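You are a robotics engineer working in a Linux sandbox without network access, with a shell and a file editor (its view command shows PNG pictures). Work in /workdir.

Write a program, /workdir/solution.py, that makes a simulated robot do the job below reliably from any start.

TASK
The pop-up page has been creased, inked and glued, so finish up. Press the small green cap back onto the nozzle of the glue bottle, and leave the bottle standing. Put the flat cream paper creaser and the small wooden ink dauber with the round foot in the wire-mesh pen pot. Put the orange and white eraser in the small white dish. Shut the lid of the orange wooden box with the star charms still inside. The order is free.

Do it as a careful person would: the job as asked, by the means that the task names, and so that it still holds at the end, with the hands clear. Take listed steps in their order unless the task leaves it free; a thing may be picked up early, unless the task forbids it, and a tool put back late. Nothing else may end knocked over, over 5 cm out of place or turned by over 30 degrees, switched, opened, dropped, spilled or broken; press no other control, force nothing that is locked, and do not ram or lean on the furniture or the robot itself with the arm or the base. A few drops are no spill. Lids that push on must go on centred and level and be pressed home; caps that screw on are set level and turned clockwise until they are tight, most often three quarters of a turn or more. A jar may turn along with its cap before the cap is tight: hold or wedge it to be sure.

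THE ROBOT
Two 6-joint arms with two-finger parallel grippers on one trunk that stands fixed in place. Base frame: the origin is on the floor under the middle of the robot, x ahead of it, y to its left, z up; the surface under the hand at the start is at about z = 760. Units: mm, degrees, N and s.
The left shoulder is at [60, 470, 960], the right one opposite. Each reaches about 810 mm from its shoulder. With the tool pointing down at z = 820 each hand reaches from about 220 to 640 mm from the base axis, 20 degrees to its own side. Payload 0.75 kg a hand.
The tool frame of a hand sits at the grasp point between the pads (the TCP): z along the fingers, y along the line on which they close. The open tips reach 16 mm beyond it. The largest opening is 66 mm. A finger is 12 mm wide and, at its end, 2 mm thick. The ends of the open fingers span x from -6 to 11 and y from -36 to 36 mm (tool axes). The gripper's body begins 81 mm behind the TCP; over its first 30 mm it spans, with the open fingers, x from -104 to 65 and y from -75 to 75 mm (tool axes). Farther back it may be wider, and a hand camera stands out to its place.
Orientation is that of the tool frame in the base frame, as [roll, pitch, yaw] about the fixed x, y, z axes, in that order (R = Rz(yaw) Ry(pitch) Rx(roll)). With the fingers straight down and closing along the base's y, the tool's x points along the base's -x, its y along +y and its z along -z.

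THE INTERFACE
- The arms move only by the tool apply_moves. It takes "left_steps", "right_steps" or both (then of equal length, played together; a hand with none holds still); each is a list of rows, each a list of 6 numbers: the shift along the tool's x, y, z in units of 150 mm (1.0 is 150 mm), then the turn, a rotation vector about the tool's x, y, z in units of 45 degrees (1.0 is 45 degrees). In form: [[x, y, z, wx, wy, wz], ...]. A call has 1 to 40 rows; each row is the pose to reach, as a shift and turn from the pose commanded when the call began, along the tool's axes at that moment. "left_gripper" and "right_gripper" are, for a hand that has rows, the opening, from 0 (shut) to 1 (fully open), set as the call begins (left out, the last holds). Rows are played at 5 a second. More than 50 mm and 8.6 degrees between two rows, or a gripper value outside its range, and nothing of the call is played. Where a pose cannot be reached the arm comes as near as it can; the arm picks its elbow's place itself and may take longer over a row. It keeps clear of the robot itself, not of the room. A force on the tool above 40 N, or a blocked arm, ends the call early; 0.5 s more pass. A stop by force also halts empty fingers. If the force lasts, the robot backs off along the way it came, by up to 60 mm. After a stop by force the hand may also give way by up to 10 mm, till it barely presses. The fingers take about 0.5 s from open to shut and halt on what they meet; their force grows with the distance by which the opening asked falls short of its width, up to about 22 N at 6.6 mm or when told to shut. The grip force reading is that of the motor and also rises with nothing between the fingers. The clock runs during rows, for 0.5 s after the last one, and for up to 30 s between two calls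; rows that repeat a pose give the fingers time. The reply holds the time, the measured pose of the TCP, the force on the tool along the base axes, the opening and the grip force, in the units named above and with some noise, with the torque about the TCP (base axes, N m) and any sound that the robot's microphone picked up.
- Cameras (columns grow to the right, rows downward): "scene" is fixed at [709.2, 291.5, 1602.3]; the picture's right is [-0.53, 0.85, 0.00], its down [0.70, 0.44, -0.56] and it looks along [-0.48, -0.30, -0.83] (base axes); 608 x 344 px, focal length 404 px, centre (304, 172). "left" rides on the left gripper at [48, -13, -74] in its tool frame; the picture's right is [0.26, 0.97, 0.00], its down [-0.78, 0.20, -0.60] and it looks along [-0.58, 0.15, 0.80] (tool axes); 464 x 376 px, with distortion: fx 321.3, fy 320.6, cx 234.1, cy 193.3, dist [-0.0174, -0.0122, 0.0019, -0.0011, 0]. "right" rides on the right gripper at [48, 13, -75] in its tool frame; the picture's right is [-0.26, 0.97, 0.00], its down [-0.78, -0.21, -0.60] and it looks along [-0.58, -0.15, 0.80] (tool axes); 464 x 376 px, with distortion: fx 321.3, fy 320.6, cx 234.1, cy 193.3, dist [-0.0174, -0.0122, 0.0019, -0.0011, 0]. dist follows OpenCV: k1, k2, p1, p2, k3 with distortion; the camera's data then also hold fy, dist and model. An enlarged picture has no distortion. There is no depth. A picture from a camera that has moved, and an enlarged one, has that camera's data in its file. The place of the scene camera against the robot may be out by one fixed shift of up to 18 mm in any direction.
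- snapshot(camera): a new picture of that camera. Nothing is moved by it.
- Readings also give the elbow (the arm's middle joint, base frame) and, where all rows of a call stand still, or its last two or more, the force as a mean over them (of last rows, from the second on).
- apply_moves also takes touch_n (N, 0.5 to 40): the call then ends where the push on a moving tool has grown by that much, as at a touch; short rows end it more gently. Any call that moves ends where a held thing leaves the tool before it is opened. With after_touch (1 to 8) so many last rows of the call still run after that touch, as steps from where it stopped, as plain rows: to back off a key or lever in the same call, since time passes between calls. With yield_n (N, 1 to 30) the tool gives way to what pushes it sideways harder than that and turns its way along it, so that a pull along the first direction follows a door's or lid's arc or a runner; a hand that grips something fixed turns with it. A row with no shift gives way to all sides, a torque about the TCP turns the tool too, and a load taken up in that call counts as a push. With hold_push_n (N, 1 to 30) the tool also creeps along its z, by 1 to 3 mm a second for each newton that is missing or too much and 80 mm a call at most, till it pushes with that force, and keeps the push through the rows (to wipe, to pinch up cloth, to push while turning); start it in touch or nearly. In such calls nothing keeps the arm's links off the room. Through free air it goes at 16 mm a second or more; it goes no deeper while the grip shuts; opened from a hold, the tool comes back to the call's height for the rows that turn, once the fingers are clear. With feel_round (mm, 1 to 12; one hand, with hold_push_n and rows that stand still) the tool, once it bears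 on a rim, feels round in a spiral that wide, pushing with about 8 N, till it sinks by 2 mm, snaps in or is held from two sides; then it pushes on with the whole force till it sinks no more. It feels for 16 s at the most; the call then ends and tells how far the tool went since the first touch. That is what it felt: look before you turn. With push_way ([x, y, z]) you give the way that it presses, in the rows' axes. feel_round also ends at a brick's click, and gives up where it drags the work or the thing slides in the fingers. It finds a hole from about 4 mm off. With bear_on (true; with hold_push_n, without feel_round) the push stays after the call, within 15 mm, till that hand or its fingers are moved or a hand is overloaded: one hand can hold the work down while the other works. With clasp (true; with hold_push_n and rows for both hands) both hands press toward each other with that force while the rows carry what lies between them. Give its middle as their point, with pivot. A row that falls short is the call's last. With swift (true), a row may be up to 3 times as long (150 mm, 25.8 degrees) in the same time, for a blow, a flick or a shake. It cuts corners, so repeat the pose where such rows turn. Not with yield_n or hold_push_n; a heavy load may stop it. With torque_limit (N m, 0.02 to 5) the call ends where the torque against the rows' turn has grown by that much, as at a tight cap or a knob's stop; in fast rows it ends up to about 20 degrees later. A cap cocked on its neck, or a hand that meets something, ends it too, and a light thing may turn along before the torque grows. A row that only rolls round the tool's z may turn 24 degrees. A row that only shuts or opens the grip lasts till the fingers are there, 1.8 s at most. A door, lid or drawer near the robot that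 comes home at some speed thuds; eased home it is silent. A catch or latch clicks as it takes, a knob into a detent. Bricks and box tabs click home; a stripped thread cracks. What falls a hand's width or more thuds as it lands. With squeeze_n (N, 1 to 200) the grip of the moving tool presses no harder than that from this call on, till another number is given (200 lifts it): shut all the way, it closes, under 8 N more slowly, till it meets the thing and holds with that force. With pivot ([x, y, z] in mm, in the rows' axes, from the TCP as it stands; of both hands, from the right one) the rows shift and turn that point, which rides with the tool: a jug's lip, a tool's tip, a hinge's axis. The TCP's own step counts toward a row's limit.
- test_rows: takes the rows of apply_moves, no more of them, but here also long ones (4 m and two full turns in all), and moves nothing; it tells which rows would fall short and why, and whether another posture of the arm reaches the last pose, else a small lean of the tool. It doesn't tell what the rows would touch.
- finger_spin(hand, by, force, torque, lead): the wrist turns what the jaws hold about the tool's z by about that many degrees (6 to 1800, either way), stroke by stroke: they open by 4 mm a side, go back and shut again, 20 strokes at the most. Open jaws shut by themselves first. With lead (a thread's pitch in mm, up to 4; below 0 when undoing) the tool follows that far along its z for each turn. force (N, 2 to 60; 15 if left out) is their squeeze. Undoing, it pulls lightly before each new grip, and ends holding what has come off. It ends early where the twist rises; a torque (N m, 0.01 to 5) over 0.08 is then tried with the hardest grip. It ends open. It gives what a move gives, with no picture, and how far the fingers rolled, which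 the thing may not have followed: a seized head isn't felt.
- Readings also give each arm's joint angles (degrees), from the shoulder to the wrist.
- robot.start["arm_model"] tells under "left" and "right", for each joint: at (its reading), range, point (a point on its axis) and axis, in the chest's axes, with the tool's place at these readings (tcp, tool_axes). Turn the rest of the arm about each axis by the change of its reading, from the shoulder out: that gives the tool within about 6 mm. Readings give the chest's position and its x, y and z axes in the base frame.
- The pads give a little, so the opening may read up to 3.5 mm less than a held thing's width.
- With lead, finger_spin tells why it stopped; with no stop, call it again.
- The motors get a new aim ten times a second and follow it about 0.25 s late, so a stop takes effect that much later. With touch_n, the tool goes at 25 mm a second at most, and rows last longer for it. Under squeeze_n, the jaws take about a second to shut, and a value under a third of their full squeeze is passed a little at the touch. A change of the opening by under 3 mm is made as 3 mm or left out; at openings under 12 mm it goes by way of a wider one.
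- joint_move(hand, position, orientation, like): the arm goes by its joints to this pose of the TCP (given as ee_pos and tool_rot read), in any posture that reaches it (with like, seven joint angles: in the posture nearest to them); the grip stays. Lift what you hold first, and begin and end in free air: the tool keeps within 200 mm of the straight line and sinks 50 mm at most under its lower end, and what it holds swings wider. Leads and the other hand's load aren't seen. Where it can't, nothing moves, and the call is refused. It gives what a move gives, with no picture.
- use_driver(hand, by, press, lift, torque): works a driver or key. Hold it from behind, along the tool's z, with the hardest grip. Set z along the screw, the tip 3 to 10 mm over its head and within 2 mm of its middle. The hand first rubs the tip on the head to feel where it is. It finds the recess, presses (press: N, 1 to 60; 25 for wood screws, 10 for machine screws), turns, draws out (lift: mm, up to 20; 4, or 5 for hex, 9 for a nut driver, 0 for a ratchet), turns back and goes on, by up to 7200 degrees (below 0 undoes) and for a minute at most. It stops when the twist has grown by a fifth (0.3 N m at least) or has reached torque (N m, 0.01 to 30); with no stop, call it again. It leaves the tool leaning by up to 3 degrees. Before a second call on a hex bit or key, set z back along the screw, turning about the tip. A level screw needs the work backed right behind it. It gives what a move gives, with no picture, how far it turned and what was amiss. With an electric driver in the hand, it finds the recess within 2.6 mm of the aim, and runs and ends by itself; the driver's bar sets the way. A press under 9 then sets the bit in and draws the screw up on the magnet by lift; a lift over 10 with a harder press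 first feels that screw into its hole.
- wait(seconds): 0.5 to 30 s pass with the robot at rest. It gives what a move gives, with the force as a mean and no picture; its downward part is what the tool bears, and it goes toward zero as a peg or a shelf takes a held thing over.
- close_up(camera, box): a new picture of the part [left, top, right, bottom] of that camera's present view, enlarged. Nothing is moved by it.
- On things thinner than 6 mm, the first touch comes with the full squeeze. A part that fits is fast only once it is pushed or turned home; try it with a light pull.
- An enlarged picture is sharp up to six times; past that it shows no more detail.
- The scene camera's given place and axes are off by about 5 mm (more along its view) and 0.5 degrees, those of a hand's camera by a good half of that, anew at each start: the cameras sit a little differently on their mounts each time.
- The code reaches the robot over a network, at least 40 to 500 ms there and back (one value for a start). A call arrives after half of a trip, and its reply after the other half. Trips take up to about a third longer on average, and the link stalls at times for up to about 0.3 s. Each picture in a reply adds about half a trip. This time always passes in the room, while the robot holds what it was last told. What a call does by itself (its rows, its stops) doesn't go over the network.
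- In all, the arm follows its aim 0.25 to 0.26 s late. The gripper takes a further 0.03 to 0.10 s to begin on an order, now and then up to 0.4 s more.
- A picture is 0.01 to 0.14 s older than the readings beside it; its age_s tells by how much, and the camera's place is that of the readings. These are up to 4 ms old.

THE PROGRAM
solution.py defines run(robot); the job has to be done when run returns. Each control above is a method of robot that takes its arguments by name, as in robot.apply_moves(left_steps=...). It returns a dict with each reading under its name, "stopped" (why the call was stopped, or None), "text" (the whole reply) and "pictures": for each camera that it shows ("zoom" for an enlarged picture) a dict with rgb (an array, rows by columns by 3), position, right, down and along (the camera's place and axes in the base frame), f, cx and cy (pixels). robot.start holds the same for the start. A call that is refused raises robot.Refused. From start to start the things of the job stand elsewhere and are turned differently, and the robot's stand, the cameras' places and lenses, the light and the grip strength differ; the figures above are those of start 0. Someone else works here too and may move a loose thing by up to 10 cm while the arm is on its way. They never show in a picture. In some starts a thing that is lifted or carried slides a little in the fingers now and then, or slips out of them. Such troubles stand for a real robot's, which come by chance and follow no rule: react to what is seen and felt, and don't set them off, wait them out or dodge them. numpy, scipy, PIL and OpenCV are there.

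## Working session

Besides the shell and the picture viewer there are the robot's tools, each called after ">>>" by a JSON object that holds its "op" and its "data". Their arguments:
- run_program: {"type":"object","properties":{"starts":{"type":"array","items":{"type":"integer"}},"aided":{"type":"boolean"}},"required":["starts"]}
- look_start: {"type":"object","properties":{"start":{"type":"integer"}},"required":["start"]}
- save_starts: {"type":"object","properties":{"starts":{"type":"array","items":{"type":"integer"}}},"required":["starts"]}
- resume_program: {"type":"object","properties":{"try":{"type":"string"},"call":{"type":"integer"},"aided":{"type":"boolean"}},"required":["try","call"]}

Start 0 reads:
time_s: 0.0
left_ee_pos: [322.9, 146.1, 1043.9]
left_tool_rot: [179.4, -0.4, -180.0]
left_wrist_force: [-0.9, 0.3, -0.7]
left_moment: [0.01, 0.05, 0.02]
left_width: 65.9
left_grasp_force: 0.0
left_joint angles: [51.0, 11.8, 0.0, 77.9, -0.1, 91.1, 50.9]
left_elbow: [134.9, 376.9, 1241.8]
right_ee_pos: [329.9, -127.1, 1043.5]
right_tool_rot: [-179.6, -0.5, -179.9]
right_wrist_force: [0.3, -0.2, -0.2]
right_moment: [-0.05, 0.03, 0.0]
right_width: 65.9
right_grasp_force: 0.1
right_joint angles: [51.7, 15.8, 0.0, 72.1, 0.2, 92.8, 51.5]
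right_elbow: [146.0, -361.0, 1232.1]
chest position: [-0.1, -0.0, 960.2]
chest axes: [[1.0, 0.0, 0.0], [0.0, 1.0, 0.0], [0.0, 0.0, 1.0]]
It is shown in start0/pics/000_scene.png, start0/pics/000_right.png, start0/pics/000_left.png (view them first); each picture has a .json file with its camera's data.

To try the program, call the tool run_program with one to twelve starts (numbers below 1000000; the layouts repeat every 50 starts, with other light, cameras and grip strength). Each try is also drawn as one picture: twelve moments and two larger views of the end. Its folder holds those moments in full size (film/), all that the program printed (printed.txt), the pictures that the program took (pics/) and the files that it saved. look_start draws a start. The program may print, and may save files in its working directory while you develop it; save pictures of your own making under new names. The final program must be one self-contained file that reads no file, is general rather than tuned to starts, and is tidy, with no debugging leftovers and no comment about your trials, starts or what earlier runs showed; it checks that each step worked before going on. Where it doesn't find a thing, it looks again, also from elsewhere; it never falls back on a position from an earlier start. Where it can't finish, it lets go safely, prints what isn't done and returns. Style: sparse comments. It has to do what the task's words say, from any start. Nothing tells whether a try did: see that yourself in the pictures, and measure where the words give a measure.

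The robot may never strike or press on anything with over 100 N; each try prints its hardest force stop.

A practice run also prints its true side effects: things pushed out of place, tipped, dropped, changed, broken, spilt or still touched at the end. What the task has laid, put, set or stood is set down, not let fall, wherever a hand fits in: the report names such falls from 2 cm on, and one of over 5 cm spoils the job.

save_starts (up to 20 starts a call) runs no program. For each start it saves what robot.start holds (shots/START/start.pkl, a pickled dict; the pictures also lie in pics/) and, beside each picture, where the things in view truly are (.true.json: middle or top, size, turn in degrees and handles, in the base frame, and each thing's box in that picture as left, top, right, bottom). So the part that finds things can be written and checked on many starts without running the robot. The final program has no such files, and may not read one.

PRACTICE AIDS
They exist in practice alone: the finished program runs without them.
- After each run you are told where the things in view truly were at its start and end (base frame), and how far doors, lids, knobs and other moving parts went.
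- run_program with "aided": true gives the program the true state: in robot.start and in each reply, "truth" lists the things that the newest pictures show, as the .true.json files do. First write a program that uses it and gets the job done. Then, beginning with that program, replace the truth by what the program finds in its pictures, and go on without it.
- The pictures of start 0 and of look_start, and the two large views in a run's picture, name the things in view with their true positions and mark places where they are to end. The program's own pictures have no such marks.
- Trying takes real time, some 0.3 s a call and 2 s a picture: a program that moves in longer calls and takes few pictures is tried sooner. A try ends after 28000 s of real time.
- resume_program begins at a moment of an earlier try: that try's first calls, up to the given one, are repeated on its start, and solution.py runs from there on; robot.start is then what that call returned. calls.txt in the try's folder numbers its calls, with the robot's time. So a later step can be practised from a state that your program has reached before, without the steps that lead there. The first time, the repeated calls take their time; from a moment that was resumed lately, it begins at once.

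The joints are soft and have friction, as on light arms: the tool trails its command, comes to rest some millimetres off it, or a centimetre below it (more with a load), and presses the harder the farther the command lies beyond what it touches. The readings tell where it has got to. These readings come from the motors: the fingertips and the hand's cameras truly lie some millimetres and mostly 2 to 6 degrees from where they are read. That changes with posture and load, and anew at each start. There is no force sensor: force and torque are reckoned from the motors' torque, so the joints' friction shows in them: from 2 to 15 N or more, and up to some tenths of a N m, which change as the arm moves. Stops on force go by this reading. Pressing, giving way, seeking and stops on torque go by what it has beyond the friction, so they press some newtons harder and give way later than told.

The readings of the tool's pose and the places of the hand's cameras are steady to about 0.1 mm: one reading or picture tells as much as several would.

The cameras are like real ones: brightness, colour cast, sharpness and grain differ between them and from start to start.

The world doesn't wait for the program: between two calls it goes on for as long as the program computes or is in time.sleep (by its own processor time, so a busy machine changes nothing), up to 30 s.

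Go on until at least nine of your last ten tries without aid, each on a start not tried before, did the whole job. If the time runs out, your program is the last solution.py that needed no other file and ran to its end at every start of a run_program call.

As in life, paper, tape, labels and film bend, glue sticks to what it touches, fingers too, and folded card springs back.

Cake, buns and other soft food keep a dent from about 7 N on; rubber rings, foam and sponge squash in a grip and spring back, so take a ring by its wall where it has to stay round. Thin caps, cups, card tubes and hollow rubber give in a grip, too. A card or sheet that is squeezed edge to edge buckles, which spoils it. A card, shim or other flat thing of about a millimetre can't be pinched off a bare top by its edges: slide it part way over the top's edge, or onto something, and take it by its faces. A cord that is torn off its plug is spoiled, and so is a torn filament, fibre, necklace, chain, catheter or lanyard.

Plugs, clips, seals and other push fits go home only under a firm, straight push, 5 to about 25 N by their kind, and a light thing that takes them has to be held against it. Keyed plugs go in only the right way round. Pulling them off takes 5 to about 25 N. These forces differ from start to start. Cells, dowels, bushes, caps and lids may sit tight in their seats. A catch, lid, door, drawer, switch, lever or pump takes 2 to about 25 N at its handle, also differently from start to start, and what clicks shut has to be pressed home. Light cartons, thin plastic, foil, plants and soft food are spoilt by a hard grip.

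```bash
cd /workdir; ls -laR . | head -50; cat start0/pics/*.json; nproc; free -g; python3 -c "import numpy, scipy, cv2, PIL; print(numpy.__version__, scipy.__version__, cv2.__version__, PIL.__version__)"; pip list 2>/dev/null
```

```text
.:
total 16
drwxr-xr-x  4 agent agent 4096 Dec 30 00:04 .
drwxr-xr-x 22 root  root  4096 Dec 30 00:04 ..
drwxr-xr-x  2 agent agent 4096 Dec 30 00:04 pics
drwxr-xr-x  3 agent agent 4096 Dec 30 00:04 start0

./pics:
total 8
drwxr-xr-x 2 agent agent 4096 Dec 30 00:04 .
drwxr-xr-x 4 agent agent 4096 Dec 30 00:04 ..

./start0:
total 12
drwxr-xr-x 3 agent agent 4096 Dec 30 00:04 .
drwxr-xr-x 4 agent agent 4096 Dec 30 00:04 ..
drwxr-xr-x 2 agent agent 4096 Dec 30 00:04 pics

./start0/pics:
total 888
drwxr-xr-x 2 agent agent   4096 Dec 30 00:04 .
drwxr-xr-x 3 agent agent   4096 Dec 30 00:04 ..
-rw-r--r-- 1 agent agent    274 Jan  1  1970 000_left.json
-rw-r--r-- 1 agent agent 243723 Jan  1  1970 000_left.png
-rw-r--r-- 1 agent agent    278 Jan  1  1970 000_right.json
-rw-r--r-- 1 agent agent 250784 Jan  1  1970 000_right.png
-rw-r--r-- 1 agent agent    196 Jan  1  1970 000_scene.json
-rw-r--r-- 1 agent agent 385561 Jan  1  1970 000_scene.png
{"position": [274.4, 132.8, 1118.3], "right": [-0.2553, 0.9668, 0.0115], "down": [0.7795, 0.1987, 0.594], "along": [0.572, 0.1606, -0.8044], "f": 321.3, "cx": 234.1, "cy": 193.3, "fy": 320.6, "dist": [-0.0174, -0.0122, 0.0019, -0.0011, 0], "model": "radial", "age_s": 0.108}{"position": [283.0, -114.2, 1117.8], "right": [0.2544, 0.967, -0.0099], "down": [0.7819, -0.1997, 0.5906], "along": [0.5692, -0.1579, -0.8068], "f": 321.3, "cx": 234.1, "cy": 193.3, "fy": 320.6, "dist": [-0.0174, -0.0122, 0.0019, -0.0011, 0], "model": "radial", "age_s": 0.102}{"position": [709.2, 291.5, 1602.3], "right": [-0.5298, 0.8481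, 0.0], "down": [0.7018, 0.4384, -0.5614], "along": [-0.4762, -0.2974, -0.8275], "f": 403.8, "cx": 304.0, "cy": 172.0, "age_s": 0.103}2
               total        used        free      shared  buff/cache   available
Mem:               3           0           3           0           0           3
Swap:              0           0           0
2.3.5 1.16.1 4.12.0 12.3.0
```

View /workdir/start0/pics/000_scene.png

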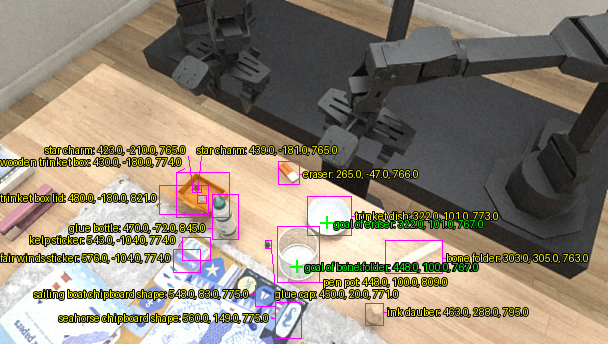

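View /workdir/start0/pics/000_left.png

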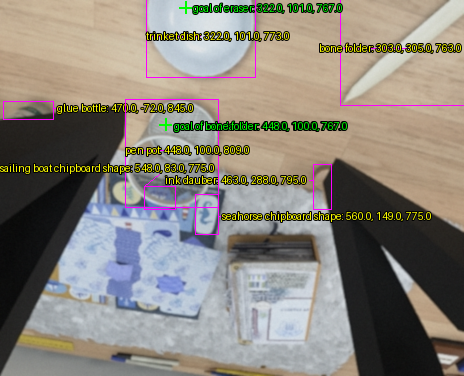

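View /workdir/start0/pics/000_right.png

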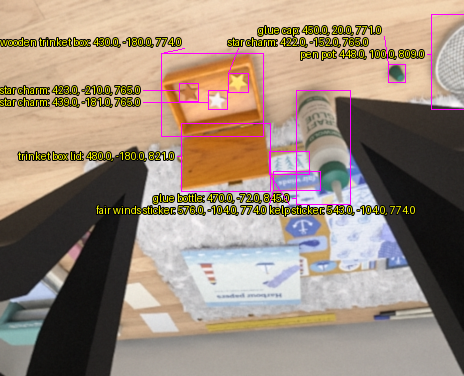

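>>> {"op": "save_starts", "data": {"starts": [0,1,2,3,4,5,6,7,8,9,10,11,12,13,14,15,16,17,18,19]}}

```text
shots/0: start.pkl, pics/000_scene.true.json, pics/000_right.true.json, pics/000_left.true.json
shots/1: start.pkl, pics/000_scene.true.json, pics/000_right.true.json, pics/000_left.true.json
shots/2: start.pkl, pics/000_scene.true.json, pics/000_right.true.json, pics/000_left.true.json
shots/3: start.pkl, pics/000_scene.true.json, pics/000_right.true.json, pics/000_left.true.json
shots/4: start.pkl, pics/000_scene.true.json, pics/000_right.true.json, pics/000_left.true.json
shots/5: start.pkl, pics/000_scene.true.json, pics/000_right.true.json, pics/000_left.true.json
shots/6: start.pkl, pics/000_scene.true.json, pics/000_right.true.json, pics/000_left.true.json
shots/7: start.pkl, pics/000_scene.true.json, pics/000_right.true.json, pics/000_left.true.json
shots/8: start.pkl, pics/000_scene.true.json, pics/000_right.true.json, pics/000_left.true.json
shots/9: start.pkl, pics/000_scene.true.json, pics/000_right.true.json, pics/000_left.true.json
shots/10: start.pkl, pics/000_scene.true.json, pics/000_right.true.json, pics/000_left.true.json
shots/11: start.pkl, pics/000_scene.true.json, pics/000_right.true.json, pics/000_left.true.json
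shots/12: start.pkl, pics/000_scene.true.json, pics/000_right.true.json, pics/000_left.true.json
shots/13: start.pkl, pics/000_scene.true.json, pics/000_right.true.json, pics/000_left.true.json
shots/14: start.pkl, pics/000_scene.true.json, pics/000_right.true.json, pics/000_left.true.json
shots/15: start.pkl, pics/000_scene.true.json, pics/000_right.true.json, pics/000_left.true.json
shots/16: start.pkl, pics/000_scene.true.json, pics/000_right.true.json, pics/000_left.true.json
shots/17: start.pkl, pics/000_scene.true.json, pics/000_right.true.json, pics/000_left.true.json
shots/18: start.pkl, pics/000_scene.true.json, pics/000_right.true.json, pics/000_left.true.json
shots/19: start.pkl, pics/000_scene.true.json, pics/000_right.true.json, pics/000_left.true.json
```

```bash
cd /workdir; ls shots/0 shots/0/pics; cat shots/0/pics/000_scene.true.json; echo; python3 -c "
import pickle
s=pickle.load(open('shots/0/start.pkl','rb'))
for k,v in s.items():
    if k=='pictures':
        for c,p in v.items(): print(c,{a:(b if a!='rgb' else b.shape) for a,b in p.items()})
    else: print(k,repr(v))
"
```

```text
shots/0:
pics
start.pkl

shots/0/pics:
000_left.json
000_left.png
000_left.true.json
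000_right.json
000_right.png
000_right.true.json
000_scene.json
000_scene.png
000_scene.true.json
{"time_s": 0.0, "things": [{"name": "eraser", "centre": [265.0, -47.0, 766.0], "size": [62.0, 22.0, 12.0], "yaw": 70.0, "tilt": 0, "foot_top_z": [760.0, 772.0], "box": [278, 161, 299, 184]}, {"name": "trinket dish", "centre": [322.0, 101.0, 773.0], "size": [100.0, 98.0, 25.0], "yaw": -77.0, "tilt": 0, "foot_top_z": [760.0, 785.0], "box": [307, 196, 351, 235]}, {"name": "glue bottle", "centre": [470.0, -72.0, 845.0], "size": [38.0, 38.0, 170.0], "yaw": -3.0, "tilt": 0, "foot_top_z": [760.0, 930.0], "box": [212, 194, 238, 239]}, {"name": "ink dauber", "centre": [463.0, 288.0, 795.0], "size": [32.0, 32.0, 70.0], "yaw": -168.0, "tilt": 0, "foot_top_z": [760.0, 830.0], "box": [365, 303, 383, 325]}, {"name": "pen pot", "centre": [448.0, 100.0, 809.0], "size": [80.0, 80.0, 98.0], "yaw": -99.0, "tilt": 0, "foot_top_z": [760.0, 858.0], "box": [277, 226, 319, 282]}, {"name": "trinket box lid", "centre": [480.0, -180.0, 821.0], "handles": [[493.0, -168.0, 857.0]], "moves": "turns", "axis": [0.0, 1.0, 0.0], "pivot": [466.0, -180.0, 788.0], "now": 110.0, "shut_open": [0.0, 110.0], "box": [159, 185, 208, 214]}, {"name": "bone folder", "centre": [303.0, 305.0, 763.0], "size": [151.0, 20.0, 6.0], "yaw": 150.0, "tilt": 0, "foot_top_z": [760.0, 766.0], "box": [385, 240, 442, 273]}, {"name": "star charm", "centre": [422.0, -152.0, 765.0], "size": [22.0, 23.0, 3.0], "yaw": -81.0, "tilt": 0, "foot_top_z": [764.0, 767.0]}, {"name": "wooden trinket box", "centre": [430.0, -180.0, 774.0], "size": [100.0, 70.0, 28.0], "yaw": -90.0, "tilt": 0, "foot_top_z": [760.0, 788.0], "box": [176, 172, 229, 217]}, {"name": "star charm", "centre": [439.0, -181.0, 765.0], "size": [22.0, 23.0, 3.0], "yaw": -61.0, "tilt":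 0, "foot_top_z": [764.0, 767.0], "box": [197, 195, 206, 203]}, {"name": "star charm", "centre": [423.0, -210.0, 765.0], "size": [22.0, 23.0, 3.0], "yaw": -41.0, "tilt": 0, "foot_top_z": [764.0, 767.0], "box": [192, 185, 201, 192]}, {"name": "glue cap", "centre": [450.0, 20.0, 771.0], "size": [14.0, 14.0, 21.0], "yaw": -90.0, "tilt": 0, "foot_top_z": [760.0, 781.0], "box": [265, 240, 271, 248]}, {"name": "kelp sticker", "centre": [543.0, -104.0, 774.0], "corners": [[557.0, -132.0, 774.0], [557.0, -75.0, 774.0], [529.0, -75.0, 774.0], [529.0, -132.0, 774.0]], "top_z": 774.0, "own_corners": [[529.0, -75.0, 774.0], [529.0, -132.0, 774.0], [557.0, -132.0, 774.0], [557.0, -75.0, 774.0]], "lies_open": 1.0, "box": [182, 237, 210, 260]}, {"name": "sailing boat chipboard shape", "centre": [548.0, 83.0, 775.0], "size": [44.0, 40.0, 1.0], "yaw": -90.0, "tilt": 0, "foot_top_z": [774.0, 775.0], "box": [255, 285, 275, 306]}, {"name": "fair winds sticker", "centre": [576.0, -104.0, 774.0], "corners": [[588.0, -132.0, 774.0], [588.0, -75.0, 774.0], [564.0, -75.0, 774.0], [564.0, -132.0, 774.0]], "top_z": 774.0, "own_corners": [[564.0, -75.0, 774.0], [564.0, -132.0, 774.0], [588.0, -132.0, 774.0], [588.0, -75.0, 774.0]], "lies_open": 1.0, "box": [173, 249, 200, 272]}, {"name": "seahorse chipboard shape", "centre": [560.0, 149.0, 775.0], "size": [29.0, 71.0, 1.0], "yaw": -90.0, "tilt": 0, "foot_top_z": [774.0, 775.0], "box": [275, 302, 301, 338]}]}
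stopped None
text 'time_s: 0.0\nleft_ee_pos: [322.9, 146.1, 1043.9]\nleft_tool_rot: [179.4, -0.4, -180.0]\nleft_wrist_force: [-0.9, 0.3, -0.7]\nleft_moment: [0.01, 0.05, 0.02]\nleft_width: 65.9\nleft_grasp_force: 0.0\nleft_joint angles: [51.0, 11.8, 0.0, 77.9, -0.1, 91.1, 50.9]\nleft_elbow: [134.9, 376.9, 1241.8]\nright_ee_pos: [329.9, -127.1, 1043.5]\nright_tool_rot: [-179.6, -0.5, -179.9]\nright_wrist_force: [0.3, -0.2, -0.2]\nright_moment: [-0.05, 0.03, 0.0]\nright_width: 65.9\nright_grasp_force: 0.1\nright_joint angles: [51.7, 15.8, 0.0, 72.1, 0.2, 92.8, 51.5]\nright_elbow: [146.0, -361.0, 1232.1]\nchest position: [-0.1, -0.0, 960.2]\nchest axes: [[1.0, 0.0, 0.0], [0.0, 1.0, 0.0], [0.0, 0.0, 1.0]]'
time_s 0.0
left_ee_pos [322.9, 146.1, 1043.9]
left_tool_rot [179.4, -0.4, -180.0]
left_wrist_force [-0.9, 0.3, -0.7]
left_moment [0.01, 0.05, 0.02]
left_width 65.9
left_grasp_force 0.0
left_joint angles [51.0, 11.8, 0.0, 77.9, -0.1, 91.1, 50.9]
left_elbow [134.9, 376.9, 1241.8]
right_ee_pos [329.9, -127.1, 1043.5]
right_tool_rot [-179.6, -0.5, -179.9]
right_wrist_force [0.3, -0.2, -0.2]
right_moment [-0.05, 0.03, 0.0]
right_width 65.9
right_grasp_force 0.1
right_joint angles [51.7, 15.8, 0.0, 72.1, 0.2, 92.8, 51.5]
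right_elbow [146.0, -361.0, 1232.1]
chest position [-0.1, -0.0, 960.2]
chest axes [[1.0, 0.0, 0.0], [0.0, 1.0, 0.0], [0.0, 0.0, 1.0]]
scene {'position': array([ 709.2,  291.5, 1602.3]), 'right': array([-0.5298,  0.8481,  0.    ]), 'down': array([ 0.7018,  0.4384, -0.5614]), 'along': array([-0.4762, -0.2974, -0.8275]), 'f': 403.8, 'cx': 304.0, 'cy': 172.0, 'age_s': 0.103, 'rgb': (344, 608, 3)}
right {'position': array([ 283. , -114.2, 1117.8]), 'right': array([ 0.2544,  0.967 , -0.0099]), 'down': array([ 0.7819, -0.1997,  0.5906]), 'along': array([ 0.5692, -0.1579, -0.8068]), 'f': 321.3, 'cx': 234.1, 'cy': 193.3, 'fy': 320.6, 'dist': array([-0.0174, -0.0122,  0.0019, -0.0011,  0.    ]), 'model': 'radial', 'age_s': 0.102, 'rgb': (376, 464, 3)}
left {'position': array([ 274.4,  132.8, 1118.3]), 'right': array([-0.2553,  0.9668,  0.0115]), 'down': array([0.7795, 0.1987, 0.594 ]), 'along': array([ 0.572 ,  0.1606, -0.8044]), 'f': 321.3, 'cx': 234.1, 'cy': 193.3, 'fy': 320.6, 'dist': array([-0.0174, -0.0122,  0.0019, -0.0011,  0.    ]), 'model': 'radial', 'age_s': 0.108, 'rgb': (376, 464, 3)}
arm_model {'left': {'at': [50.97, 11.77, 0.0, 77.85, -0.08, 91.1, 50.89], 'range': [[-175.0, 175.0], [-104.0, 70.0], [0.0, 0.0], [2.0, 178.0], [-175.0, 175.0], [-105.0, 126.0], [-175.0, 175.0]], 'point': [[60.0, 470.0, -48.1], [60.0, 470.0, 0.0], [60.0, 470.0, 0.0], [135.3, 377.2, 281.5], [261.2, 221.8, 282.9], [324.2, 144.1, 283.5], [323.4, 145.2, 178.8]], 'axis': [[0.0, 0.0, -1.0], [0.7768, 0.6297, 0.0], [0.0, 0.0, 0.0], [0.7768, 0.6297, 0.0], [-0.6297, 0.7768, -0.0066], [0.7768, 0.6297, 0.0013], [0.0069, -0.0106, 0.9999]], 'slides': [False, False, False, False, False, False, False], 'tcp': [322.9, 146.2, 83.8], 'tool_axes': [[-1.0, 0.0005, 0.0061], [0.0006, 0.9999, 0.0106], [-0.0061, 0.0106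, -0.9999]]}, 'right': {'at': [51.69, 15.8, 0.0, 72.12, 0.21, 92.77, 51.55], 'range': [[-175.0, 175.0], [-104.0, 70.0], [0.0, 0.0], [2.0, 178.0], [-175.0, 175.0], [-105.0, 126.0], [-175.0, 175.0]], 'point': [[60.0, -470.0, -48.0], [60.0, -470.0, 0.0], [60.0, -470.0, 0.0], [146.1, -360.9, 272.5], [270.0, -204.1, 279.7], [332.0, -125.7, 283.4], [330.9, -126.4, 178.6]], 'axis': [[0.0, 0.0, 1.0], [-0.7847, 0.6199, 0.0], [0.0, 0.0, 0.0], [-0.7847, 0.6199, 0.0], [0.6195, 0.7842, 0.0364], [-0.7848, 0.6198, 0.0037], [-0.0104, -0.0072, -0.9999]], 'slides': [False, False, False, False, False, False, False], 'tcp': [330.0, -127.1, 83.6], 'tool_axes': [[-1.0, -0.0019, 0.0096], [-0.0019, 1.0, -0.0072], [-0.0096, -0.0072, -0.9999]]}}
```

>>> {"op": "save_starts", "data": {"starts": [20,21,22,23,24,25,26,27,28,29]}}

```text
shots/20: start.pkl, pics/000_scene.true.json, pics/000_right.true.json, pics/000_left.true.json
shots/21: start.pkl, pics/000_scene.true.json, pics/000_right.true.json, pics/000_left.true.json
shots/22: start.pkl, pics/000_scene.true.json, pics/000_right.true.json, pics/000_left.true.json
shots/23: start.pkl, pics/000_scene.true.json, pics/000_right.true.json, pics/000_left.true.json
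shots/24: start.pkl, pics/000_scene.true.json, pics/000_right.true.json, pics/000_left.true.json
shots/25: start.pkl, pics/000_scene.true.json, pics/000_right.true.json, pics/000_left.true.json
shots/26: start.pkl, pics/000_scene.true.json, pics/000_right.true.json, pics/000_left.true.json
shots/27: start.pkl, pics/000_scene.true.json, pics/000_right.true.json, pics/000_left.true.json
shots/28: start.pkl, pics/000_scene.true.json, pics/000_right.true.json, pics/000_left.true.json
shots/29: start.pkl, pics/000_scene.true.json, pics/000_right.true.json, pics/000_left.true.json
```

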